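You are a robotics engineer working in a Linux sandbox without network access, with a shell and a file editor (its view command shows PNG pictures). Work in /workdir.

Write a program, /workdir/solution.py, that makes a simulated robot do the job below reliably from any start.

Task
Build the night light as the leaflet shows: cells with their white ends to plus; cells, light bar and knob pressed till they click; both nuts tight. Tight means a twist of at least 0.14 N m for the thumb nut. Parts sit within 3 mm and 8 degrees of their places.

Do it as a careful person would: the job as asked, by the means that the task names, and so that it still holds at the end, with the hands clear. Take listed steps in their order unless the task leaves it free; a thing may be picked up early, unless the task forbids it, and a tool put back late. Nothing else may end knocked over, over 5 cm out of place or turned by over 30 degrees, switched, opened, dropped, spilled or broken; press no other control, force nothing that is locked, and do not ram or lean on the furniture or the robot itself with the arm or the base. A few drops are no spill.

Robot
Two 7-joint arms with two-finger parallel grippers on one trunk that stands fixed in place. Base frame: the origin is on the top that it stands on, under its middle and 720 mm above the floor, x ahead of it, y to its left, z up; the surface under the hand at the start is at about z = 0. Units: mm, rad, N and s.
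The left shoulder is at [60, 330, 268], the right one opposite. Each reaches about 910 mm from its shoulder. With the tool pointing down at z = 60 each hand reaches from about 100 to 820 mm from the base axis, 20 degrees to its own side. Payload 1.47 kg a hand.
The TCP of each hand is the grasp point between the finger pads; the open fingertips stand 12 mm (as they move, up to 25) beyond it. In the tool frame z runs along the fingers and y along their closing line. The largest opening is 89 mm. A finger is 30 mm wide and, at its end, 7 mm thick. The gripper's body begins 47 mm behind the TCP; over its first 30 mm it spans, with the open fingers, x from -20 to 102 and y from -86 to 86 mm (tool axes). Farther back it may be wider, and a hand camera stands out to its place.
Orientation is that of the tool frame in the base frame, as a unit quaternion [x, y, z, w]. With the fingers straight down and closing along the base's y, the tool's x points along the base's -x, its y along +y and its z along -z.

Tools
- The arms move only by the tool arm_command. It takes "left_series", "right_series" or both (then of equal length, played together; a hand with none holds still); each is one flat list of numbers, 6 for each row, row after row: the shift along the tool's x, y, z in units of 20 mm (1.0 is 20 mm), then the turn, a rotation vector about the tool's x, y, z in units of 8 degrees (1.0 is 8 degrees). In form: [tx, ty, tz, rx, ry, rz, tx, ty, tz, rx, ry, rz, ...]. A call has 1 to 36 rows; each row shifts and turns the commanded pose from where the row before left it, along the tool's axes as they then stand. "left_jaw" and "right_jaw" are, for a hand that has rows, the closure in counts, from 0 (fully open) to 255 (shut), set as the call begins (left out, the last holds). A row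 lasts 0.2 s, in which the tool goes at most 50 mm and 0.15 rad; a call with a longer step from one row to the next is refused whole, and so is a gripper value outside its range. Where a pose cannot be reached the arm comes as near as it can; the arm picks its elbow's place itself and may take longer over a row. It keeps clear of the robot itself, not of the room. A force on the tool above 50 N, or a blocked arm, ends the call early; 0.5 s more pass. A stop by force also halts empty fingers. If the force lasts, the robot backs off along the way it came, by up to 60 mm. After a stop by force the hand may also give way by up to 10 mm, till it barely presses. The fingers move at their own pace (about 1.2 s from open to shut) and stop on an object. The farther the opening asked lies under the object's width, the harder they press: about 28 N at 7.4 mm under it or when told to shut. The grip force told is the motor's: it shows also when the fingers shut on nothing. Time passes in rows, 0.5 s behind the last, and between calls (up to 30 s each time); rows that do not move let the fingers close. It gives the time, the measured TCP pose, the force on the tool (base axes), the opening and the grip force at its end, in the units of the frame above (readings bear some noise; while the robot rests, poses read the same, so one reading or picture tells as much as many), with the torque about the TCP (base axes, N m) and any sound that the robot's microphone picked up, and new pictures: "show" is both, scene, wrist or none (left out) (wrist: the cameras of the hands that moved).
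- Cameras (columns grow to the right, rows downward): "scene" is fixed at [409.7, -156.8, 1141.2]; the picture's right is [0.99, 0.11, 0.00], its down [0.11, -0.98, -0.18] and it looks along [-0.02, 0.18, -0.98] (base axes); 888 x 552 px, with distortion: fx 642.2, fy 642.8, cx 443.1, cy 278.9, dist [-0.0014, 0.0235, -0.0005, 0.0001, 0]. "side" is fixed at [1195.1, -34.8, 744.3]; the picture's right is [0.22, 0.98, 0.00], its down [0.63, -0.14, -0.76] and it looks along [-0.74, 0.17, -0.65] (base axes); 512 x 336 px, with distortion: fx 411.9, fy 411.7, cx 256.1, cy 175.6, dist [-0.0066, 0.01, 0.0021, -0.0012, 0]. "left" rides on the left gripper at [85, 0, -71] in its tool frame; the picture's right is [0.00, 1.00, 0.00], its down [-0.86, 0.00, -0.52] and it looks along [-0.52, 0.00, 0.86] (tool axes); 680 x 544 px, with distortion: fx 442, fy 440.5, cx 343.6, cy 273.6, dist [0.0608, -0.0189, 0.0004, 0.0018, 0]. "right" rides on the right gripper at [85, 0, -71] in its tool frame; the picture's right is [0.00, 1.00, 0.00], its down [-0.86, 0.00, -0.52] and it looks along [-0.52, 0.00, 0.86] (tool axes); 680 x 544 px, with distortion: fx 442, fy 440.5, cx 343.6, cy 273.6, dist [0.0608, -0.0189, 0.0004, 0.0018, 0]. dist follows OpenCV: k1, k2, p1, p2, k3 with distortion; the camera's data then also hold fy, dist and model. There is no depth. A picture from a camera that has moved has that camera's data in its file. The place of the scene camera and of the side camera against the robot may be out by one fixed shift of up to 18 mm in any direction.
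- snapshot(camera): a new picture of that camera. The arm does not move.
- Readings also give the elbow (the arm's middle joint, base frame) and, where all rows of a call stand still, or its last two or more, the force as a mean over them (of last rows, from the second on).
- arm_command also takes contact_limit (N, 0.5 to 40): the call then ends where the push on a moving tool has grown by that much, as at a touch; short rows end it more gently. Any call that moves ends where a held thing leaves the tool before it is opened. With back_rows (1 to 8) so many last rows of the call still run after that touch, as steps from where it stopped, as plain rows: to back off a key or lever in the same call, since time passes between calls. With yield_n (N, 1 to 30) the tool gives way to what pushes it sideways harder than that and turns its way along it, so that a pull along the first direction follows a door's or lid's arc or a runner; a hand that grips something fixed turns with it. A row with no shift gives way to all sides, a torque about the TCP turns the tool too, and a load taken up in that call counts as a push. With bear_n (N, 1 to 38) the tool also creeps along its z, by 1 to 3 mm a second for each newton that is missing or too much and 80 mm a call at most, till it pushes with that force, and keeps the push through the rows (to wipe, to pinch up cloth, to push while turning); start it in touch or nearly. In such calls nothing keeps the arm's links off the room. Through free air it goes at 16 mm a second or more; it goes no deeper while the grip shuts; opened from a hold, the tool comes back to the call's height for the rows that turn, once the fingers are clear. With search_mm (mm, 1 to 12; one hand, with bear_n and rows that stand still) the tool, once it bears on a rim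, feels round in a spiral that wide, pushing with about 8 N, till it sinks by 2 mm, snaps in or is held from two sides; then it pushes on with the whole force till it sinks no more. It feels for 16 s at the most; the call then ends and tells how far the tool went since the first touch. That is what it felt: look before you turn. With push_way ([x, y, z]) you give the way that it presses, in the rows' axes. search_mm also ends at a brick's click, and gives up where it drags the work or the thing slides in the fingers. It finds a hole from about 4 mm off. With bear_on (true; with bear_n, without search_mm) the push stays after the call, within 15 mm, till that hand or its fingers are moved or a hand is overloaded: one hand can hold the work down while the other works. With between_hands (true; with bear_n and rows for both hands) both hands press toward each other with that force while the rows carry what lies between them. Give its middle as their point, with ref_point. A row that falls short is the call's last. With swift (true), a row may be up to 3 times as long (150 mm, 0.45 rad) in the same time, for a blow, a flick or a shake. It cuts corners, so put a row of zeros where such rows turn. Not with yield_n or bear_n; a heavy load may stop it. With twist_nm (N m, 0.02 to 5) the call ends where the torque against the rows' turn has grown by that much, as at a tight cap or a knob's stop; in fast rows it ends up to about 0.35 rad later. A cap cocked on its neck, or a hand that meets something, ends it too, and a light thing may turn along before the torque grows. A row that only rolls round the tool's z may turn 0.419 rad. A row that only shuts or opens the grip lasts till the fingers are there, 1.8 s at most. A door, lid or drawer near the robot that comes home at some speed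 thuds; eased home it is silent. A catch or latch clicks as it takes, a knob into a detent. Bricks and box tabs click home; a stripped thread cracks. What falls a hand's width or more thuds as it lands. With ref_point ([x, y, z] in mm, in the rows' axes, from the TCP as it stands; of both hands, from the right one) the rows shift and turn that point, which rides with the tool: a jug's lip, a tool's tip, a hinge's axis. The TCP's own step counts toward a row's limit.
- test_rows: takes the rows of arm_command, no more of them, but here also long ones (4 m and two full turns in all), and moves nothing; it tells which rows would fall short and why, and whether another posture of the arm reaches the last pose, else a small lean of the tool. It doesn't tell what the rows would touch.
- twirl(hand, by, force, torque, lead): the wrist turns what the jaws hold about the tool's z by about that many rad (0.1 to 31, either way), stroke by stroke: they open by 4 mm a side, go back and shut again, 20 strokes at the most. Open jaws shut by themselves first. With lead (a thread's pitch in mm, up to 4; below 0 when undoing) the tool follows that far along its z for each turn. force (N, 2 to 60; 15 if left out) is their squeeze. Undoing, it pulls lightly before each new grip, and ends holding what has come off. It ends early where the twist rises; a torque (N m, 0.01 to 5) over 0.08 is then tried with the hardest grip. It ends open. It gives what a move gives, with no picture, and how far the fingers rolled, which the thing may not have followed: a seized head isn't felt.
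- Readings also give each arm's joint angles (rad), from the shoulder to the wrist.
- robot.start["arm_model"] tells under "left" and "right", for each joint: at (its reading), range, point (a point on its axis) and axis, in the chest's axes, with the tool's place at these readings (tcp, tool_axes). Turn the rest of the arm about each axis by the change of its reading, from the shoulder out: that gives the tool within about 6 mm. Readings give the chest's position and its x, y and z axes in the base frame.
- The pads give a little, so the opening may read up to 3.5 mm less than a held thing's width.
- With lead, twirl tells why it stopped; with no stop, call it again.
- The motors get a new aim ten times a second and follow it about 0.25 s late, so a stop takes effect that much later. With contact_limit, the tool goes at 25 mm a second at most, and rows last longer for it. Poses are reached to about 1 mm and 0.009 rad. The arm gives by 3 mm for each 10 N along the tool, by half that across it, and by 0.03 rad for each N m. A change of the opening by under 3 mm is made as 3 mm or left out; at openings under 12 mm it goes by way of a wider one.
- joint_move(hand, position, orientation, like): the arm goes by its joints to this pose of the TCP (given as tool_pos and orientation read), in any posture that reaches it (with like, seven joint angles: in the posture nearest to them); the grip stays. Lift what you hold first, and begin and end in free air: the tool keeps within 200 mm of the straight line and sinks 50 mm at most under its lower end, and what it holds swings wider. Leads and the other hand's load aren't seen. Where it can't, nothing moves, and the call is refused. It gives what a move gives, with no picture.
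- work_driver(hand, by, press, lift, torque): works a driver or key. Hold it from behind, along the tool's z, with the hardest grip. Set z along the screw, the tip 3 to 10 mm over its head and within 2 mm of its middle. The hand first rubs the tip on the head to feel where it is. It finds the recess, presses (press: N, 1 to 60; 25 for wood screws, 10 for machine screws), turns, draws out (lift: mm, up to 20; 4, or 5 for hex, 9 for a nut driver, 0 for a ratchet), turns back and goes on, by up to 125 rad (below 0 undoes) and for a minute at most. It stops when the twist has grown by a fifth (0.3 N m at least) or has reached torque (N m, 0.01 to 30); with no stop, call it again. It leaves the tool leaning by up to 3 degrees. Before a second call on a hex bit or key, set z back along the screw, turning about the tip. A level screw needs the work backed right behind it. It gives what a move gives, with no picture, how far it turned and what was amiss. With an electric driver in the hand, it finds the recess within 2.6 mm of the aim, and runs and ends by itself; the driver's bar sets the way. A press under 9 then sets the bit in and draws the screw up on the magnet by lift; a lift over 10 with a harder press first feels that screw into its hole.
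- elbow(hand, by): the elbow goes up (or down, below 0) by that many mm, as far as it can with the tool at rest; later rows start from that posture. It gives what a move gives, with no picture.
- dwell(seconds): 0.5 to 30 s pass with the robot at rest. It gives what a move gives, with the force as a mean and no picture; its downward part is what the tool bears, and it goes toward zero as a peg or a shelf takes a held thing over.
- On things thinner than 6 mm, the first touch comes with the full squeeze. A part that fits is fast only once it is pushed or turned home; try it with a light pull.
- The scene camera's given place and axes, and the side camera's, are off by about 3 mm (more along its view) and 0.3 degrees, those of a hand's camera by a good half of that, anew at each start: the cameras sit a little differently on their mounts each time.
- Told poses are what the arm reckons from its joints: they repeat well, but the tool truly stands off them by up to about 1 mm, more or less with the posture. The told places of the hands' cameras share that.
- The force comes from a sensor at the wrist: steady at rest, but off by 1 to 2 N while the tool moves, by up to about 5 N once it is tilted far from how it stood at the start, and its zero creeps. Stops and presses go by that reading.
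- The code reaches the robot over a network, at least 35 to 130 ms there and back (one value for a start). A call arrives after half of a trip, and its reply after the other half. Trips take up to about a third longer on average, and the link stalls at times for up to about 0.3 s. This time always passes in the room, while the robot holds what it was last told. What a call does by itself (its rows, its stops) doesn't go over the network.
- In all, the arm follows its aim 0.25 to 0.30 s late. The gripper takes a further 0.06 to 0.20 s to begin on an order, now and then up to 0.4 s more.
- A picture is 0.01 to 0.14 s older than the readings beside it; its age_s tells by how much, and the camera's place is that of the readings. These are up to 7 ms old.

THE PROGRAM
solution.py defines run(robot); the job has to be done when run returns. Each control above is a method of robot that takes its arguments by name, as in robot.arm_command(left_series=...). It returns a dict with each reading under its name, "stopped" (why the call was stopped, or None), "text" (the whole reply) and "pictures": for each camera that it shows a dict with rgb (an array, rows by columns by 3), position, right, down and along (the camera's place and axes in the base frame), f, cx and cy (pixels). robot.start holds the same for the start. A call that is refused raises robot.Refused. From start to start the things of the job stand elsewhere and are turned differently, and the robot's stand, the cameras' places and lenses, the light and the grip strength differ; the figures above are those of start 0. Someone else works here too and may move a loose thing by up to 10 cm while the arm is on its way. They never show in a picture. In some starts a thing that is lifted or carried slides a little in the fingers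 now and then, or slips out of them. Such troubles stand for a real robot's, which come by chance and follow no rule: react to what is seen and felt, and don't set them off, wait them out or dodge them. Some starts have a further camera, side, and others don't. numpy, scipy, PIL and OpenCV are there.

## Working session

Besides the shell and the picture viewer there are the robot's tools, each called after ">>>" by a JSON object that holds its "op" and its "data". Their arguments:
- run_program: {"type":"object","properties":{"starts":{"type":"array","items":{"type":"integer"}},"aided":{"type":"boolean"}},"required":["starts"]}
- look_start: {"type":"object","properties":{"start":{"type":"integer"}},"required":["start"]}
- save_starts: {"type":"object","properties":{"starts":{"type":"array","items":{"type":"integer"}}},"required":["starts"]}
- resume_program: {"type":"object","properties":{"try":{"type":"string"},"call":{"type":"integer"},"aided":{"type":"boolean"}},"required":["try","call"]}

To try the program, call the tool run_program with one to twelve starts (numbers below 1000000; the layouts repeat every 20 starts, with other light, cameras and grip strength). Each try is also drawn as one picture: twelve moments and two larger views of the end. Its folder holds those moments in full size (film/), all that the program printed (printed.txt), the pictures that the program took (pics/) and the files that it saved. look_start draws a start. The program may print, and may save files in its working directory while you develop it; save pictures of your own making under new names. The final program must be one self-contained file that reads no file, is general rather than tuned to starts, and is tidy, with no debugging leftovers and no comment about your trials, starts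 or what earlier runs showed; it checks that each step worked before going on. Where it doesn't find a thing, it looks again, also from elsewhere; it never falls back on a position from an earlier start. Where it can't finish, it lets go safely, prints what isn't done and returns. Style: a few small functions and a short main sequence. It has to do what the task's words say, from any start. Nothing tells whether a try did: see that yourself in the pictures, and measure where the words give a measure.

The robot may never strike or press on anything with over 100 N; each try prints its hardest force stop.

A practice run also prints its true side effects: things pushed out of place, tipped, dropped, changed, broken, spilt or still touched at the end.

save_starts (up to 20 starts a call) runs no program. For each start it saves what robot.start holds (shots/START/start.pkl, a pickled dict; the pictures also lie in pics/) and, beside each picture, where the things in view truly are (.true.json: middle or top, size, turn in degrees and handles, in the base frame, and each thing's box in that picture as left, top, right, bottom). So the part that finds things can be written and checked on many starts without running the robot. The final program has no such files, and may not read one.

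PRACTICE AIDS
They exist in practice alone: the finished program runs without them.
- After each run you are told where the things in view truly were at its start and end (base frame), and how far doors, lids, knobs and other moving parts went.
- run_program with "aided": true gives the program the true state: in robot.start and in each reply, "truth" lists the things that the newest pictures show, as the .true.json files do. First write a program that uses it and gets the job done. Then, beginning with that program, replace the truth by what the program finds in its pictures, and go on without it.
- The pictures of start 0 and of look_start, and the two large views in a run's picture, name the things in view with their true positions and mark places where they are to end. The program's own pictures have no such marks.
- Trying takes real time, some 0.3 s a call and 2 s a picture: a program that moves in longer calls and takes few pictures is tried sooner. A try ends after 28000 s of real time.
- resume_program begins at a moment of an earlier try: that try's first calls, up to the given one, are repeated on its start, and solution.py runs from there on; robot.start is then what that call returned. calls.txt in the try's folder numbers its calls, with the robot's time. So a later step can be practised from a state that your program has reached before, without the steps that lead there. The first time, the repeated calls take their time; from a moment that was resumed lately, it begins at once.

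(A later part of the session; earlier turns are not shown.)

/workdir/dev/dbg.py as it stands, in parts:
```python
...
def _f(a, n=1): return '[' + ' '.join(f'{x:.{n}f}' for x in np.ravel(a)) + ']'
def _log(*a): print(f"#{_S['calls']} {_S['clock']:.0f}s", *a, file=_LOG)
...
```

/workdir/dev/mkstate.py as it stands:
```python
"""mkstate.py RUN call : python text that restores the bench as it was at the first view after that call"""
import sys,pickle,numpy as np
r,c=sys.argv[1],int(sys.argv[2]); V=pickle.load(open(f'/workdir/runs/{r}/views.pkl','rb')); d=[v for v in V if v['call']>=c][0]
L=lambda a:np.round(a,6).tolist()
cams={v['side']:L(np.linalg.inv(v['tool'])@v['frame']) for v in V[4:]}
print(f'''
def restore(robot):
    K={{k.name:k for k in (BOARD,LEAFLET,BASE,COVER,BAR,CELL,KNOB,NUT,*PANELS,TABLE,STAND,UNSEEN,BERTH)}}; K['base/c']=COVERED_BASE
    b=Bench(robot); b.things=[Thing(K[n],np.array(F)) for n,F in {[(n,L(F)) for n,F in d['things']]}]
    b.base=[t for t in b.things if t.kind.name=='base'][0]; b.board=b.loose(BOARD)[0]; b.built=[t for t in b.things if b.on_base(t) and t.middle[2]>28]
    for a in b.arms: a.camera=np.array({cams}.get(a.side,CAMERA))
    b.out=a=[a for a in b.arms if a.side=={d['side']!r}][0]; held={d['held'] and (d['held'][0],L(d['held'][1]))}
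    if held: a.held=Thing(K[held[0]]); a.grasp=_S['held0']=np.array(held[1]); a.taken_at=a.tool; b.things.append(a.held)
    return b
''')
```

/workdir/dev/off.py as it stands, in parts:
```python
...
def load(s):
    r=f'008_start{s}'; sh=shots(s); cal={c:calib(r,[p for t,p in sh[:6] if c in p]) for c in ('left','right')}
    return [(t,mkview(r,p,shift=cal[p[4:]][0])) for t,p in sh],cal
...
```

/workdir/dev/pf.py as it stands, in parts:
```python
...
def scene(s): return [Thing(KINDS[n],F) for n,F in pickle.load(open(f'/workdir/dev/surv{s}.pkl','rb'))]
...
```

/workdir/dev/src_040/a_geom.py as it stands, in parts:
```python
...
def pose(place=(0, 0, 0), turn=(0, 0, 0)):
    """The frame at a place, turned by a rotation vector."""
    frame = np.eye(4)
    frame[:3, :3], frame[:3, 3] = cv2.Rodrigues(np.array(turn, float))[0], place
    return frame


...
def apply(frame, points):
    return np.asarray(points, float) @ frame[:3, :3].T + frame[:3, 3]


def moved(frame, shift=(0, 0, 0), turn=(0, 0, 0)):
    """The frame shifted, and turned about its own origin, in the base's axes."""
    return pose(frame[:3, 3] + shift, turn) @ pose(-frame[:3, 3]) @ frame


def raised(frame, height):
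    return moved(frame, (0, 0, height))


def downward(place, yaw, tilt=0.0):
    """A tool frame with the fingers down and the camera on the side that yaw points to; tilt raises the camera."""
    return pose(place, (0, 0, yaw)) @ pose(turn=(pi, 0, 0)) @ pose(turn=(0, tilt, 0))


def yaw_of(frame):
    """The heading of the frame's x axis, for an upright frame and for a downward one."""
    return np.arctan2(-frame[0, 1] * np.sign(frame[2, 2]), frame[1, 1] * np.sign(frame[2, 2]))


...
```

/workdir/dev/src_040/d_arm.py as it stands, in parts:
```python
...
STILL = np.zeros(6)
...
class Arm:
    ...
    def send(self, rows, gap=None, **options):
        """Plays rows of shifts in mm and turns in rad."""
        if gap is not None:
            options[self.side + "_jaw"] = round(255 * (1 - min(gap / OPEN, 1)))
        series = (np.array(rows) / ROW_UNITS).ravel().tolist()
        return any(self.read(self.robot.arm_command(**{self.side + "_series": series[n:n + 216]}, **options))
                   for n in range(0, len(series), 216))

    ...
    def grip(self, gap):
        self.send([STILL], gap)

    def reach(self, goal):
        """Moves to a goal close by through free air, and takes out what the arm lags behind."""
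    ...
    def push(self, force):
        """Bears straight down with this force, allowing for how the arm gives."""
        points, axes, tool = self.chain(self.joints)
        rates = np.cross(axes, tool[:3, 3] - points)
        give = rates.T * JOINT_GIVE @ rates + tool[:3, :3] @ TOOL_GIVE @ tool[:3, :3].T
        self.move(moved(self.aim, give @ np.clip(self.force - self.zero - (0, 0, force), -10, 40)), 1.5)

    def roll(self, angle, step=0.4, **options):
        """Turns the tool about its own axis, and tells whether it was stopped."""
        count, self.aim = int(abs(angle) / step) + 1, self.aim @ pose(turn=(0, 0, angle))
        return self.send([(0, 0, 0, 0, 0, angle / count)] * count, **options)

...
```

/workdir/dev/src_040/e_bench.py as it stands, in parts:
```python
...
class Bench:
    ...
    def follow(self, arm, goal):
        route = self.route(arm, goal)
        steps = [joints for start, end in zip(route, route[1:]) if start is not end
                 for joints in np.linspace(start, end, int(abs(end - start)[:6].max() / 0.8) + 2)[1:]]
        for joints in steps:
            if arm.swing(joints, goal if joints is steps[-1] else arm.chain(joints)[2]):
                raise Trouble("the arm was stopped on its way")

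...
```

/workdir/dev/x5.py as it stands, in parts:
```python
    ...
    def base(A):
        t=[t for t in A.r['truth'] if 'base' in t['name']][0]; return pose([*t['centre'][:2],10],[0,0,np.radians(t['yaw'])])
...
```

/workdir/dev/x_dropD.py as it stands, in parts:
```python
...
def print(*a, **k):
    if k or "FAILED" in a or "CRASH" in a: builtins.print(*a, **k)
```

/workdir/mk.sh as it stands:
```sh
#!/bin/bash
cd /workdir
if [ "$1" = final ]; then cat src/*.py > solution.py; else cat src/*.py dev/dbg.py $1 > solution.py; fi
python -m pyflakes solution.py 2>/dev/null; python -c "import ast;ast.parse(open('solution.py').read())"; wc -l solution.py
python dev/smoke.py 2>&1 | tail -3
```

```bash
cd /workdir && grep -n -A3 -B8 "roll 0.80" runs/040_start251/log.txt | cut -c1-260 | head -80; grep -h "roll 0.80" runs/040_start*/log.txt | cut -c1-200
```

```text
326-#371 775s    reach err [-0.0 -0.2 -0.7] r [498.6 16.3 87.9] gap 31.6 F [0.0 0.0 0.0] Mz 0.02
327-#373 778s    push 10 r [498.6 16.2 87.7] gap 22.1 F [-1.0 -0.6 8.5] Mz 0.04
328-#374 782s     >> stopped in row 20 (right hand): the torque grew by the amount asked; the commanded pose is now the measured one
329-#374 782s    roll 4.00 True yaw 0.42 j1 0.7 j7 0.25 links 45 r [498.8 15.9 87.4] gap 22.1 F [-0.3 0.0 0.3] Mz -0.06
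330-#375 784s    push 10 r [498.8 15.9 87.4] gap 22.1 F [-1.4 -0.6 8.5] Mz 0.01
331-#376 786s    push 18 r [498.7 15.7 87.2] gap 22.1 F [-0.7 -0.6 17.8] Mz 0.05
332-#377 787s    push 22 r [498.2 15.9 85.6] gap 22.1 F [1.5 0.4 18.1] Mz 0.06
333-#378 792s     >> stopped in row 15 (right hand): the torque grew by the amount asked; the commanded pose is now the measured one
334:#378 792s    roll 0.80 True yaw 0.17 j1 0.7 j7 0.48 links 45 r [496.6 15.7 82.8] gap 21.8 F [-0.4 0.0 1.0] Mz -0.02
335-#379 793s    push 0 r [496.6 15.7 82.8] gap 21.8 F [-1.0 -0.4 0.8] Mz -0.02
336-#382 797s    go r [498 16 138] q [0.7 0.4 0.0 1.8 -0.0 1.0 0.7] links 45
337-#385 802s    go r [499 16 138] q [0.6 0.4 0.1 1.8 -0.0 1.0 -0.9] links 45
--
421-#512 1072s    reach err [-0.0 -0.1 0.5] l [502.3 185.4 89.9] gap 32.0 F [0.0 0.0 0.0] Mz 0.0
422-#514 1075s    push 10 l [502.0 185.5 89.8] gap 22.1 F [-0.5 -0.7 9.3] Mz -0.03
423-#515 1082s     >> stopped in row 22 (left hand): the torque grew by the amount asked; the commanded pose is now the measured one
424-#515 1082s    roll 4.00 True yaw -0.77 j1 0.1 j7 -0.40 links 29 l [501.5 186.2 88.3] gap 21.8 F [-0.7 -0.1 0.3] Mz -0.03
425-#516 1084s    push 10 l [501.4 186.3 88.3] gap 21.1 F [-0.9 0.5 8.5] Mz -0.05
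426-#517 1086s    push 18 l [501.3 186.6 87.8] gap 21.1 F [-0.7 -0.4 15.5] Mz -0.05
427-#518 1087s    push 22 l [501.2 186.6 85.0] gap 20.7 F [1.3 -0.7 17.2] Mz -0.04
428-#519 1094s     >> stopped in row 23 (left hand): the torque grew by the amount asked; the commanded pose is now the measured one
429:#519 1094s    roll 0.80 True yaw -1.18 j1 0.1 j7 -0.81 links 25 l [500.7 187.0 84.1] gap 20.7 F [-0.8 -0.5 0.4] Mz 0.11
430-#520 1095s    push 0 l [500.8 187.0 84.1] gap 20.7 F [-1.0 0.1 0.5] Mz 0.04
431-#523 1099s    go l [502 186 138] q [0.3 0.1 0.0 2.2 -0.0 0.8 -0.7] links 41
432-#526 1104s    go l [502 185 138] q [0.4 0.1 -0.0 2.2 0.0 0.8 0.8] links 45
#324 646s    roll 0.80 True yaw 0.36 j1 0.7 j7 0.30 links 45 r [497.0 17.0 84.5] gap 20.8 F [-0.7 -0.3 1.0] Mz -0.06
#460 947s    roll 0.80 True yaw -1.32 j1 0.0 j7 -0.93 links 25 l [497.0 187.6 83.6] gap 21.1 F [-1.0 0.1 0.8] Mz -0.03
#323 708s    roll 0.80 True yaw 0.39 j1 0.4 j7 0.35 links 45 r [365.3 -57.5 83.6] gap 21.2 F [-0.8 -0.7 1.4] Mz -0.1
#457 1004s    roll 0.80 True yaw -0.88 j1 0.5 j7 -0.28 links 42 l [484.4 62.2 83.5] gap 20.8 F [-0.7 0.7 1.1] Mz -0.01
#310 620s    roll 0.80 True yaw -1.24 j1 0.7 j7 -0.27 links 45 l [361.0 -56.0 83.2] gap 21.3 F [-0.3 0.2 1.4] Mz 0.0
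#434 907s    roll 0.80 True yaw -1.07 j1 0.4 j7 -0.45 links 30 l [481.7 61.8 83.5] gap 21.9 F [-0.9 0.2 1.0] Mz -0.1
#344 670s    roll 0.80 True yaw -1.65 j1 0.6 j7 -0.67 links 45 l [366.2 -54.1 83.5] gap 21.3 F [-0.6 0.4 1.1] Mz 0.02
#473 952s    roll 0.80 True yaw -1.20 j1 0.4 j7 -0.58 links 36 l [486.5 63.5 84.3] gap 21.3 F [-1.5 0.8 0.6] Mz -0.03
#335 662s    roll 0.80 True yaw 0.17 j1 0.5 j7 0.34 links 45 r [496.8 -83.0 83.2] gap 20.9 F [0.2 0.3 0.6] Mz -0.02
#463 940s    roll 0.80 True yaw 0.35 j1 0.7 j7 0.41 links 45 r [502.0 85.1 83.0] gap 22.0 F [0.0 -0.4 1.1] Mz 0.03
#364 688s    roll 0.80 True yaw 0.52 j1 0.6 j7 0.15 links 45 r [499.4 13.5 84.1] gap 20.8 F [-0.1 -0.3 1.3] Mz -0.01
#498 973s    roll 0.80 True yaw -0.93 j1 0.1 j7 -0.56 links 41 l [500.9 184.6 83.3] gap 20.8 F [-1.0 -0.1 0.8] Mz 0.04
#334 673s    roll 0.80 True yaw -0.05 j1 0.6 j7 0.53 links 42 r [495.5 -83.9 83.5] gap 21.3 F [-0.8 -0.7 1.4] Mz -0.01
#470 960s    roll 0.80 True yaw 0.58 j1 0.7 j7 0.20 links 33 r [500.7 83.1 83.6] gap 21.3 F [-0.6 0.1 0.7] Mz 0.03
#353 693s    roll 0.80 True yaw -0.96 j1 0.4 j7 -0.24 links 34 l [498.4 18.9 83.6] gap 22.0 F [-0.1 0.4 0.5] Mz -0.1
#473 967s    roll 0.80 True yaw -0.55 j1 0.3 j7 -0.24 links 32 l [497.9 186.7 83.6] gap 21.3 F [-2.2 0.5 1.1] Mz -0.06
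#309 626s    roll 0.80 True yaw 0.26 j1 0.5 j7 0.23 links 45 r [500.4 -83.4 83.3] gap 22.0 F [-0.2 -0.7 0.5] Mz -0.07
#432 900s    roll 0.80 True yaw 0.43 j1 0.7 j7 0.36 links 45 r [499.7 85.0 83.4] gap 21.6 F [-0.1 0.2 1.9] Mz -0.05
#362 725s    roll 0.80 True yaw 0.31 j1 0.8 j7 0.40 links 45 r [399.5 -25.9 84.4] gap 21.1 F [0.0 -0.1 0.7] Mz 0.01
#486 999s    roll 0.80 True yaw 0.44 j1 0.8 j7 0.28 links 45 r [517.4 92.5 84.4] gap 21.6 F [-1.4 -0.2 0.9] Mz -0.03
#378 792s    roll 0.80 True yaw 0.17 j1 0.7 j7 0.48 links 45 r [496.6 15.7 82.8] gap 21.8 F [-0.4 0.0 1.0] Mz -0.02
#519 1094s    roll 0.80 True yaw -1.18 j1 0.1 j7 -0.81 links 25 l [500.7 187.0 84.1] gap 20.7 F [-0.8 -0.5 0.4] Mz 0.11
#327 679s    roll 0.80 True yaw -1.44 j1 0.3 j7 -0.68 links 45 l [502.0 14.0 83.7] gap 21.1 F [-0.3 0.4 0.9] Mz -0.04
#455 966s    roll 0.80 True yaw -0.94 j1 0.1 j7 -0.56 links 42 l [502.4 183.0 83.4] gap 20.7 F [-1.2 0.3 1.8] Mz -0.02
```

```bash
cd /workdir && cat res.sh; ls dev; sed -n 366,384p runs/040_start251/calls.txt | cut -c1-220; head -3 runs/040_start251/calls.txt | cut -c1-200; ls runs | sed 's/_start.*//' | uniq | tr '\n' ' '
```

```text
#!/bin/bash
# res.sh RUN call from to : build a solution that restores the bench and does STEPS[from:to]
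python dev/mkstate.py $1 $2 > dev/x_r2.py
cat >> dev/x_r2.py <<E2
def _run(robot):
    b=restore(robot)
    try:
        for kind,place in STEPS[$3:$4]: install(b,kind,pose(place))
    except Trouble as t: print('FAILED',t); let_go(b)
    b.park()
E2
./mk.sh dev/x_r2.py
a1.py
b1.py
base3.pkl
bias.py
bundle.pkl
c1.py
c2.py
cases.py
col.pkl
dbg.py
e1.py
e2.py
e3.py
e4.py
ed.py
f1.py
f2.py
fake.py
final_033.py
fing.pkl
fk2.py
g1.py
g2.py
g3.py
h1.py
h2.py
h3.py
h4.py
ins.py
k1.py
k2.py
k3.py
k4.py
k5.py
k6.py
kin.py
l0.py
l1.py
l2.py
l3.py
l4.py
meas.py
mkstate.py
n1.py
n10.py
n11.py
n12.py
n13.py
n14.py
n2.py
n3.py
n4.py
n5.py
n6.py
n7.py
n8.py
n9.py
off.py
p1.py
p2.py
pf.py
r1.py
r2.py
r3.py
r4.py
r5.py
r6.py
r7.py
r8.py
r9.py
s1.py
s10.py
s2.py
s3.py
s4.py
s5.py
s6.py
s7.py
s8.py
s9.py
smoke.py
src_036
src_037
src_038
src_038b
src_040
src_before_tidy
surv41.pkl
surv42.pkl
surv45.pkl
surv46.pkl
surv48.pkl
surv50.pkl
surv51.pkl
surv54.pkl
surv55.pkl
surv57.pkl
synth.py
t1.py
t2.py
t218.py
t3.py
t4.py
t5.py
t6.py
top.py
x1.py
x2.py
x3.py
x4.py
x5.py
x6.py
x7.py
x8.py
x_drop.py
x_dropA.py
x_dropB.py
x_dropC.py
x_dropD.py
x_ins.py
x_probe.py
x_r2.py
x_res.py
x_wedge.py
xlib.py
xlib2.py
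366 755.7 s arm_command
367 768.3 s arm_command
368 769.9 s arm_command
369 771.1 s arm_command
370 773.7 s arm_command
371 774.7 s arm_command
372 776.1 s arm_command
373 777.9 s arm_command
374 782.4 s arm_command
375 784.2 s arm_command
376 786.0 s arm_command
377 787.4 s arm_command
378 792.1 s arm_command
379 793.1 s arm_command
380 794.3 s arm_command
381 796.1 s arm_command
382 797.2 s joint_move
383 798.8 s arm_command
384 799.6 s arm_command
1 1.6 s arm_command
2 3.1 s arm_command
3 7.8 s joint_move
003 004 005 006 007 008 009 010 011 012 013 014 015 016 017 019 020 022 023 024 025 026 027 028 029 030 031 032 033 034 035 036 037 038 039 040 
```

```bash
cd /workdir && cat src/e_bench.py; cat dev/res.py 2>/dev/null | head -60
```

```text
# ------------------------------------------------------------------------------------------------------------- bench

SURVEY_TURNS = (0, 0.5, -0.5)
SURVEY_SPOTS = [(230, 130, 430), (520, 150, 380)]


class Bench:
    """The two arms, the things known to be on the table, and the parts among them that are built onto the base."""

    def __init__(self, robot):
        self.arms = [Arm(robot, "right"), Arm(robot, "left")]
        self.things, self.built = [Thing(TABLE), Thing(STAND), Thing(BERTH), Thing(UNSEEN)], []
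        self.out, self.board, self.board_frame, self.base = self.arms[1], None, None, None
        self.setbacks, self.dice = 0, np.random.default_rng(0)

    def whim(self):
        """A random cost that grows with the setbacks, so that what failed is not tried the same way again."""
        return self.dice.random() * min(self.setbacks, 3)

    def others(self, *things):
        """The things on the table but these."""
        return [thing for thing in self.things if thing not in (*things, *(arm.held for arm in self.arms))]

    def loose(self, kind):
        return [thing for thing in self.others(*self.built) if thing.kind is kind]

    def room(self, parts, limit, *ignored):
        """How far the parts are from the things on the table, up to the limit."""
        for part, thing in product(parts, self.others(*ignored)):
            limit = part.room_to(thing, limit)
        return limit

    def partner(self, arm):
        return self.arms[arm is self.arms[0]]

    def link_room(self, arm, joints, other_links=None):
        """How far the arm's links are from the tall things and from the other arm's, which is parked if not told."""
        tall = [thing.surface for thing in self.things if thing.kind in (STAND, LEAFLET, UNSEEN)]
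        links, other_links = arm.links(joints), self.partner(arm).parked_links if other_links is None else other_links
        return min(cdist(links, np.vstack(tall)).min(), cdist(links, other_links).min() - LINK_RADIUS) - LINK_RADIUS

    def posture(self, arm, tool):
        """Joint angles that reach the tool frame with the links clear, or None."""
        best, most, far = None, 8, norm(apply(tool, (0, 0, -250)) - arm.shoulder) > 550
        for swing in (0, 0.3, 0.6, 0.9, 1.2, -0.3, -0.6):
            joints = arm.solve(tool, arm.rough_joints(tool, swing))
            room = -1 if joints is None else self.link_room(arm, joints)
            if room > most:
                best, most = joints, room
            if most > 35 or (far and best is None and joints is None and swing > 0):
                break
        return best

    def strain(self, arm, tool, lift=90):
        """The cost of reaching the tool frame: for a stretched or folded elbow, a wound-up wrist and near obstacles."""
        joints = self.posture(arm, tool)
        if joints is None or arm.solve(raised(tool, lift), joints) is None:
            return np.inf
        cramped = max(0, 35 - self.link_room(arm, joints))
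        return 5 * max(0, 1.5 - joints[3]) + 10 * max(0, joints[3] - 2.8) + abs(joints[6]) / 5 + cramped / 6

    def rooms(self, arm, joints):
        """How far the hand and the links are from everything in this posture, with the other arm where it is now."""
        hand, other = arm.hand(arm.chain(joints)[2]), self.partner(arm)
        limit = min(part.room_to(thing, 15) for part, thing in product(hand, other.hand(other.tool)))
        return np.array([self.room(hand, limit), self.link_room(arm, joints, other.links(other.joints))])

    def is_clear(self, arm, route, spare, wanted):
        """Whether the route keeps the wanted room, or in its first and last leg as much as there is at its two ends."""
        first_leg, last_leg = np.minimum(spare, max(wanted, 6)) - 2
        between = (wanted - 2, min(first_leg[1], last_leg[1]))
        legs = [*zip(route[1:-2], route[2:-1], [between] * 2), (*route[:2], first_leg), (*route[-2:], last_leg)]
        return all((self.rooms(arm, joints) >= margins).all() for start, end, margins in legs
                   for joints in np.linspace(start, end, int(abs(end - start).max() * 250 / max(wanted, 6)) + 2))

    def route(self, arm, goal):
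        """Postures that lead to the goal clear of everything: up, across and down, or else by some posture aside."""
        start, end = arm.joints, arm.parked_joints if goal is arm.parking else self.posture(arm, goal)
        if end is None:
            raise Trouble("a pose is out of reach")
        hang = 10 + abs(arm.grasp[2, 3]) if arm.held and arm.held.kind in PANELS else 0
        floor = 100 + hang if norm((goal - arm.tool)[:2, 3]) > 80 else 0
        ups, downs = arm.lifted(arm.tool, start, floor), arm.lifted(goal, end, floor)
        pairs = sorted(product(range(len(ups)), range(len(downs))), key=sum)
        routes = [[start, ups[up], downs[down], end] for up, down in pairs]
        detours = [[start, up, arm.nudged((up + down) / 2, self.dice), down, end] for _, up, down, _ in routes * 8]
        rooms = np.array([self.rooms(arm, start), self.rooms(arm, end)])
        spare = np.minimum(rooms, 1.3 * rooms)
        last_resort = product([min(6, spare.min())], routes[::-1])
        for wanted, route in [*product((15, 6), routes), *product([10], detours), *last_resort]:
            if self.is_clear(arm, route, spare, wanted):
                return route
        raise Trouble("no clear way was found")

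    def follow(self, arm, goal):
        route = self.route(arm, goal)
        steps = [joints for start, end in zip(route, route[1:]) if start is not end
                 for joints in np.linspace(start, end, int(abs(end - start)[:6].max() / 0.8) + 2)[1:]]
        for joints in steps:
            if arm.swing(joints, goal if joints is steps[-1] else arm.chain(joints)[2]):
                raise Trouble("the arm was stopped on its way")

    def park(self):
        if self.out:
            self.follow(self.out, self.out.parking)
        self.out = None

    def travel(self, arm, goal):
        """Takes the tool to the goal, with the other arm out of the way."""
        if self.out is not arm:
            self.park()
        self.out = arm
        self.follow(arm, goal)

    def look_from(self, arm, tool):
        self.travel(arm, tool)
        if arm.gap < OPEN - 1:
            arm.grip(OPEN)
        return arm.look()

    def survey(self, turn=0.0):
        """Views of the whole table from high up, by the cameras of the empty hands."""
        views = []
        for arm in (arm for arm in self.arms if not arm.held):
            own = []
            for x, y, z in SURVEY_SPOTS:
                tool = downward((x + 40 * abs(turn), -y * arm.inward, z), turn * arm.inward, 0.54)
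                own.append(self.look_from(arm, tool))
            if arm.camera is CAMERA:
                arm.calibrate(own)
            views += own
        return views

    def find_fixtures(self):
        """Surveys the table, and again from elsewhere till the board and the leaflet show. Returns the views."""
        views, known = [], self.things[:-1]
        for turn in SURVEY_TURNS:
            views += self.survey(turn)
            found = [board for board, support in search(BOARD, views, known)[:1] if support > FAINT]
            if found:
                align(views, found[0], known)
                found += [leaflet for leaflet, support in search(LEAFLET, views, known + found)[:1] if support > FAINT]
            if len(found) == 2:
                break
        if not found:
            raise Trouble("the board was not found")
        self.board, self.board_frame, self.things = found[0], found[0].frame, known + found
        return views

    def take_stock(self):
        """Finds the base and all parts, and looks closer at those that are in doubt."""
        for arm in self.arms:
            arm.move(raised(arm.tool, max(0, 380 - arm.tool[2, 3])), 30)
        views, supports = self.find_fixtures(), {}
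        for kind in (BASE, *PARTS):
            thing, supports[thing] = search(kind, views, self.things)[0]
            self.things.append(thing)
        if not self.loose(LEAFLET) and min(supports.values()) < FAINT:
            self.things.append(Thing(UNSEEN))
            raise Trouble("the leaflet is not standing and may be lying on parts that do not show")
        self.base = self.loose(BASE)[0]
        self.locate(self.base)
        for part in (thing for thing in supports if thing.kind in PARTS and supports[thing] < SURE):
            try:
                self.locate(part)
            except Trouble:
                self.things.remove(part)

    def next_part(self, kind):
        """The topmost loose part of this kind. One that has not been seen so far is searched for again."""
        if not self.loose(kind):
            self.things.append(search(kind, self.survey(), self.things)[0][0])
        return max(self.loose(kind), key=lambda thing: thing.middle[2])

    def build_in(self, thing):
        """Notes that the part is in its place. With the cover on, the base hides what is under it."""
        self.built.append(thing)
        if thing.kind is COVER:
            self.things, self.built, self.base.kind = self.others(*self.built), [], COVERED_BASE

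    def viewpoint(self, thing, earlier):
        """The best arm and tool frame for a close look at the thing, from another side than the earlier views."""
        options = []
        for arm, extra, tilt, yaw in product(self.arms, (0, 70, 150), (0, -0.3, 0.3), np.arange(12) * pi / 6):
            distance = 150 + thing.kind.radius + extra
            tool = downward(thing.middle, yaw, tilt) @ pose(-apply(CAMERA, (0, 0, distance)))
            alike = max([0, *(abs(view.frame[:3, 0] @ tool[:3, 1] + 0.1) for view in earlier)])
            way = 2 * (arm is not self.out) + angle_between(arm.tool, tool) / 3
            cost = extra / 70 + 2 * abs(tilt) + 6 * alike + way + self.whim()
            options += [] if arm.held else [(cost, arm, tool)]
        best = (99, None, None)
        for cost, arm, tool in sorted(options, key=first):
            if cost < best[0] and self.room(arm.hand(tool, OPEN), 20) >= 20:
                hidden = hidden_share(thing, apply(tool, CAMERA[:3, 3]), self.others(thing, self.base, *self.built))
                best = min(best, (cost + 6 * hidden + self.strain(arm, tool, 50) / 2, arm, tool), key=first)
        if best[1] is None:
            raise Trouble(f"the {thing.kind.name} cannot be looked at")
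        return best[1:]

    def look_at(self, thing, views):
        return [*views, self.look_from(*self.viewpoint(thing, views))]

    def on_base(self, thing):
        return (abs(self.base.local(thing.middle)[:2]) < BASE.half[:2]).all() and thing.kind in PARTS

    def shift(self, thing, frame):
        """Notes that the thing is at this frame. All that is on the base goes along with it."""
        change = frame @ inv(thing.frame)
        for part in [thing, *filter(self.on_base, self.others() if thing is self.base else ())]:
            part.frame = change @ part.frame

    def refit(self, thing, views, guesses=(), reaches=(5, 3, 1.5, 0.8)):
        """Measures the thing anew, and tells whether the views show it."""
        if thing is self.board:
            thing.frame = self.board_frame
        if thing is self.base:
            self.shift(thing, pose((*thing.frame[:2, 3], BOARD_TOP), (0, 0, yaw_of(thing.frame))))
        kind, others = thing.kind, self.others(thing)
        found, support = settle(kind, [thing.frame, *guesses], views, others, reaches)
        if guesses and support < SURE:
            guesses = [tumbled(kind, [thing.frame], views, others, seed) for seed in range(3)]
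            found, support = settle(kind, [found.frame, *guesses], views, others, reaches)
        if kind is KNOB and hole_vote(found, views) < 0:
            found, support = settle(KNOB, [found.frame @ KNOB_FLIP], views, others, reaches)
        if kind in SMALL:
            found.frame = levelled(found.frame, kind.middle, 0 if kind is CELL else 2)
        if support > LIKELY:
            self.shift(thing, found.frame)
        return support > LIKELY

    def rest_guesses(self, thing):
        """Other ways in which a part may lie on its spot, at its height or on what is under it."""
        floor, flips = floor_under(thing.middle, [self.board]), BOTH_WAYS[:1 + (thing.kind is CELL)]
        spot = pose((0, 0, floor), (0, 0, np.arctan2(thing.frame[1, 0], thing.frame[0, 0])))
        rests = [spot @ flip @ rest for rest in thing.kind.rests for flip in flips]
        return [moved(rest, (thing.middle - apply(rest, thing.kind.middle)) * (1, 1, kept))
                for rest in rests for kept in (1, 0) if thing is not self.base]

    def measure(self, thing):
        """Looks at the thing and its neighbours from two sides or more; returns the views, and whether they show it."""
        views = self.look_at(thing, self.look_at(thing, []))
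        for other in self.others(thing, *self.built):
            if other.kind in (BOARD, self.base.kind, BAR, CELL, KNOB) and other.room_to(thing, 30) < 30:
                self.refit(other, views)
        seen = self.refit(thing, views, self.rest_guesses(thing))
        if seen and thing.kind in (KNOB, NUT) and lean_of(thing.frame) > 0.25:
            views = self.look_at(thing, self.look_at(thing, views))
            seen = self.refit(thing, views, self.rest_guesses(thing))
        return views, seen

    def locate(self, thing):
        """Measures the thing; where it is not seen, searches for it nearby and then all over the table."""
        views, seen = self.measure(thing)
        if not seen and self.on_base(thing):
            self.locate(self.base)
            views, seen = self.measure(thing)
        for turn in () if seen else (None, *SURVEY_TURNS[::-1]):
            views, tried = views if turn is None else self.survey(turn), []
            others = self.others(thing, *(self.built if thing is self.base else ()))
            for found, support in search(thing.kind, views, others):
                if support > FAINT and all(norm(found.middle - place) > 15 for place in tried):
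                    tried.append(found.middle)
                    self.shift(thing, found.frame)
                    if self.measure(thing)[1]:
                        return
        if not seen:
            raise Trouble(f"the {thing.kind.name} was not found")
```

```bash
cd /workdir && cat dev/mkstate.py; cut -c1-200 dev/x_r2.py | tail -22; python - <<'E'
import pickle
s=pickle.load(open('shots/0/start.pkl','rb'))
print(s.keys())
import json,glob
t=json.load(open(glob.glob('shots/0/pics/*scene.true.json')[0])) if glob.glob('shots/0/pics/*scene.true.json') else None
for x in (t if isinstance(t,list) else t.get('things',t)):
    if 'nut' in x['name'] or 'base' in x['name']: print(x)
E
grep -l -i "twirl\|twist" dev/*.py
```

```text
"""mkstate.py RUN call : python text that restores the bench as it was at the first view after that call"""
import sys,pickle,numpy as np
r,c=sys.argv[1],int(sys.argv[2]); V=pickle.load(open(f'/workdir/runs/{r}/views.pkl','rb')); d=[v for v in V if v['call']>=c][0]
L=lambda a:np.round(a,6).tolist()
cams={v['side']:L(np.linalg.inv(v['tool'])@v['frame']) for v in V[4:]}
print(f'''
def restore(robot):
    K={{k.name:k for k in (BOARD,LEAFLET,BASE,COVER,BAR,CELL,KNOB,NUT,*PANELS,TABLE,STAND,UNSEEN,BERTH)}}; K['base/c']=COVERED_BASE
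    b=Bench(robot); b.things=[Thing(K[n],np.array(F)) for n,F in {[(n,L(F)) for n,F in d['things']]}]
    b.base=[t for t in b.things if t.kind.name=='base'][0]; b.board=b.loose(BOARD)[0]; b.built=[t for t in b.things if b.on_base(t) and t.middle[2]>28]
    for a in b.arms: a.camera=np.array({cams}.get(a.side,CAMERA))
    b.out=a=[a for a in b.arms if a.side=={d['side']!r}][0]; held={d['held'] and (d['held'][0],L(d['held'][1]))}
    if held: a.held=Thing(K[held[0]]); a.grasp=_S['held0']=np.array(held[1]); a.taken_at=a.tool; b.things.append(a.held)
    return b
''')

def restore(robot):
    K={k.name:k for k in (BOARD,LEAFLET,BASE,COVER,BAR,CELL,KNOB,NUT,*PANELS,TABLE,STAND,UNSEEN,BERTH)}; K['base/c']=COVERED_BASE
    b=Bench(robot); b.things=[Thing(K[n],np.array(F)) for n,F in [('table', [[1.0, 0.0, 0.0, 0.0], [0.0, 1.0, 0.0, 0.0], [0.0, 0.0, 1.0, 0.0], [0.0, 0.0, 0.0, 1.0]]), ('robot', [[1.0, 0.0, 0.0, 0.0], 
    b.base=[t for t in b.things if t.kind.name=='base'][0]; b.board=b.loose(BOARD)[0]; b.built=[t for t in b.things if b.on_base(t) and t.middle[2]>28]
    for a in b.arms: a.camera=np.array({'left': [[0.0, -0.856007, -0.516964, 84.268143], [1.0, 0.0, 0.0, 0.269334], [0.0, -0.516964, 0.856007, -68.773791], [0.0, 0.0, 0.0, 1.0]], 'right': [[0.0, -0.85
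    b.out=a=[a for a in b.arms if a.side=='right'][0]; held=None
    if held: a.held=Thing(K[held[0]]); a.grasp=_S['held0']=np.array(held[1]); a.taken_at=a.tool; b.things.append(a.held)
    return b

def _run(robot):
    b=restore(robot)
    try:
        for kind,place in STEPS[2:3]: install(b,kind,pose(place))
    except Trouble as t: print('FAILED',t); let_go(b)
    b.park()
dict_keys(['stopped', 'text', 'clock', 'left_tool_pos', 'left_orientation', 'left_ft_force', 'left_moment', 'left_finger_gap', 'left_grasp_force', 'left_joint angles', 'left_elbow', 'right_tool_pos', 'right_orientation', 'right_ft_force', 'right_moment', 'right_finger_gap', 'right_grasp_force', 'right_joint angles', 'right_elbow', 'chest position', 'chest axes', 'pictures', 'arm_model'])
{'name': 'thumb nut', 'centre': [209.0, -131.0, 29.0], 'size': [22.0, 21.0, 14.0], 'yaw': 45.0, 'tilt': 0, 'foot_top_z': [22.0, 36.0], 'box': [331, 357, 344, 371]}
{'name': 'thumb nut', 'centre': [255.0, -85.0, 29.0], 'size': [22.0, 21.0, 14.0], 'yaw': 45.0, 'tilt': 0, 'foot_top_z': [22.0, 36.0], 'box': [361, 334, 374, 347]}
{'name': 'night light base', 'centre': [438.0, -14.0, 39.0], 'size': [190.0, 94.0, 58.0], 'yaw': 45.0, 'tilt': 0, 'foot_top_z': [10.0, 68.0], 'box': [419, 261, 533, 366]}
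dev/final_033.py
dev/x4.py
```

```bash
cd /workdir && python dev/mkstate.py 040_start251 360 > dev/x_torque.py && cat >> dev/x_torque.py <<'E'

def _truth(a, tag):
    a.send([STILL] * 4, show="both")
    T = a.reply.get('truth', [])
    n = [t for t in T if 'thumb nut' in t['name'] and norm(np.array(t['centre'][:2]) - a.tool[:2, 3]) < 20]
    c = [t for t in T if 'light base' in t['name']]
    _log(tag, f"toolyaw {np.degrees(yaw_of(a.tool)):.1f} z {a.tool[2,3]:.1f} gap {a.gap} gf {a.reply[a.side + '_grasp_force']} F {_f(a.force)} M {_f(a.moment, 3)}",
         'nut', [(t['yaw'], t['centre'][2]) for t in n], 'base', [t['yaw'] for t in c])

def _run(robot):
    b = restore(robot)
    a, l = b.arms
    a.zero = a.force
    top = a.tool
    _log(a.reply['text'])
    _truth(a, 'start')
    a.grip(0)
    a.push(10)
    t = a.roll(4, 0.12, twist_nm=0.06)
    _log(a.reply['text'])
    _truth(a, 'stage1')
    for force in (10, 18, 22): a.push(force)
    _truth(a, 'pushed')
    t = a.roll(0.8, 0.02, twist_nm=0.2)
    _truth(a, 'stage2')
    a.push(0)
    a.grip(32)
    a.reach(moved(a.aim, (top - a.aim)[:3, 3]))
    _truth(a, 'open')
    F = b.base.frame
    goal = downward(apply(F, (76, 18, 56)), yaw_of(F) + pi)
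    if goal[1, 0] < 0: goal = goal @ pose(turn=(0, 0, pi))
    l.grip(80)
    b.follow(l, raised(goal, 70))
    l.reach(goal)
    l.grip(0)
    _log('left holds', l.gap)
    a.roll(-0.4)
    a.reach(moved(a.aim, (top - a.aim)[:3, 3]))
    _truth(a, 'zero')
    a.grip(0)
    for n in range(14):
        _truth(a, f'more{n}')
        a.roll(0.03)
    a.grip(32)
    _truth(a, 'open')
    a.grip(0)
    for n in range(12):
        a.roll(-0.09)
        _truth(a, f'undo{n}')
    a.grip(32)
    _truth(a, 'open')
    a.grip(0)
    for n in range(22):
        a.roll(0.05)
        _truth(a, f'redo{n}')
E
./mk.sh dev/x_torque.py; grep -n "def downward" -A6 src/a_geom.py; grep -n "def yaw_of" -A4 src/a_geom.py
```

```text
1842 solution.py
smoke ok
55:def downward(place, yaw, tilt=0.0):
56-    """A tool frame with the fingers down and the camera on the side that yaw points to; tilt raises the camera."""
57-    return pose(place, (0, 0, yaw)) @ pose(turn=(pi, 0, 0)) @ pose(turn=(0, tilt, 0))
58-
59-
60-def yaw_of(frame):
61-    """The heading of the frame's x axis, for an upright frame and for a downward one."""
60:def yaw_of(frame):
61-    """The heading of the frame's x axis, for an upright frame and for a downward one."""
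62-    return np.arctan2(-frame[0, 1] * np.sign(frame[2, 2]), frame[1, 1] * np.sign(frame[2, 2]))
63-
64-
```

>>> {"op": "resume_program", "data": {"try": "040_start251", "call": 371, "aided": true}}

```text
start 251: the program ran to its end; ended at 935 s after 127 calls; force stops 0; side effects: nl cover is still touched; nl nut0 is still touched; picture: runs/041_start251/film.png
truly, at the start (base frame, mm): slotted cover middle [385.0, 100.0, 29.0], turned 90.0 degrees; forest panel middle [580.0, 305.0, 38.0], turned 90.0 degrees; mountain panel middle [495.0, 305.0, 52.0], turned 90.0 degrees; sun panel middle [408.0, 305.0, 68.0], turned 90.0 degrees; battery cell middle [488.0, -215.0, 7.0], turned 176.0 degrees; battery cell middle [573.0, -111.0, 17.0], turned -116.0 degrees; light bar middle [638.0, -187.0, 12.0], turned -178.0 degrees; thumb nut middle [440.0, -145.0, 29.0], turned 90.0 degrees; thumb nut middle [440.0, -80.0, 29.0], turned 90.0 degrees; dimmer knob middle [378.0, -215.0, 8.0], turned -162.0 degrees; night light base middle [520.0, 100.0, 39.0], turned 90.0 degrees; night light kit board middle [490.0, 100.0, 14.0], turned 90.0 degrees; night light leaflet middle [195.0, 58.0, 133.0], turned 91.0 degrees
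truly, at the end (base frame, mm): slotted cover middle [499.0, 101.0, 39.0], turned 89.0 degrees; forest panel middle [580.0, 305.0, 38.0], turned 90.0 degrees; mountain panel middle [495.0, 305.0, 52.0], turned 90.0 degrees; sun panel middle [410.0, 305.0, 68.0], turned 90.0 degrees; battery cell middle [499.0, 71.0, 31.0], turned 90.0 degrees; battery cell middle [500.0, 130.0, 31.0], turned 90.0 degrees; light bar middle [499.0, 101.0, 40.0], turned 89.0 degrees; thumb nut middle [498.0, 17.0, 65.0], turned 84.0 degrees; thumb nut middle [440.0, -80.0, 29.0], turned 90.0 degrees; dimmer knob middle [378.0, -215.0, 8.0], turned -162.0 degrees; night light base middle [517.0, 101.0, 39.0], turned 89.0 degrees; night light kit board middle [490.0, 100.0, 14.0], turned 90.0 degrees; night light leaflet middle [195.0, 58.0, 133.0], turned 91.0 degrees
```

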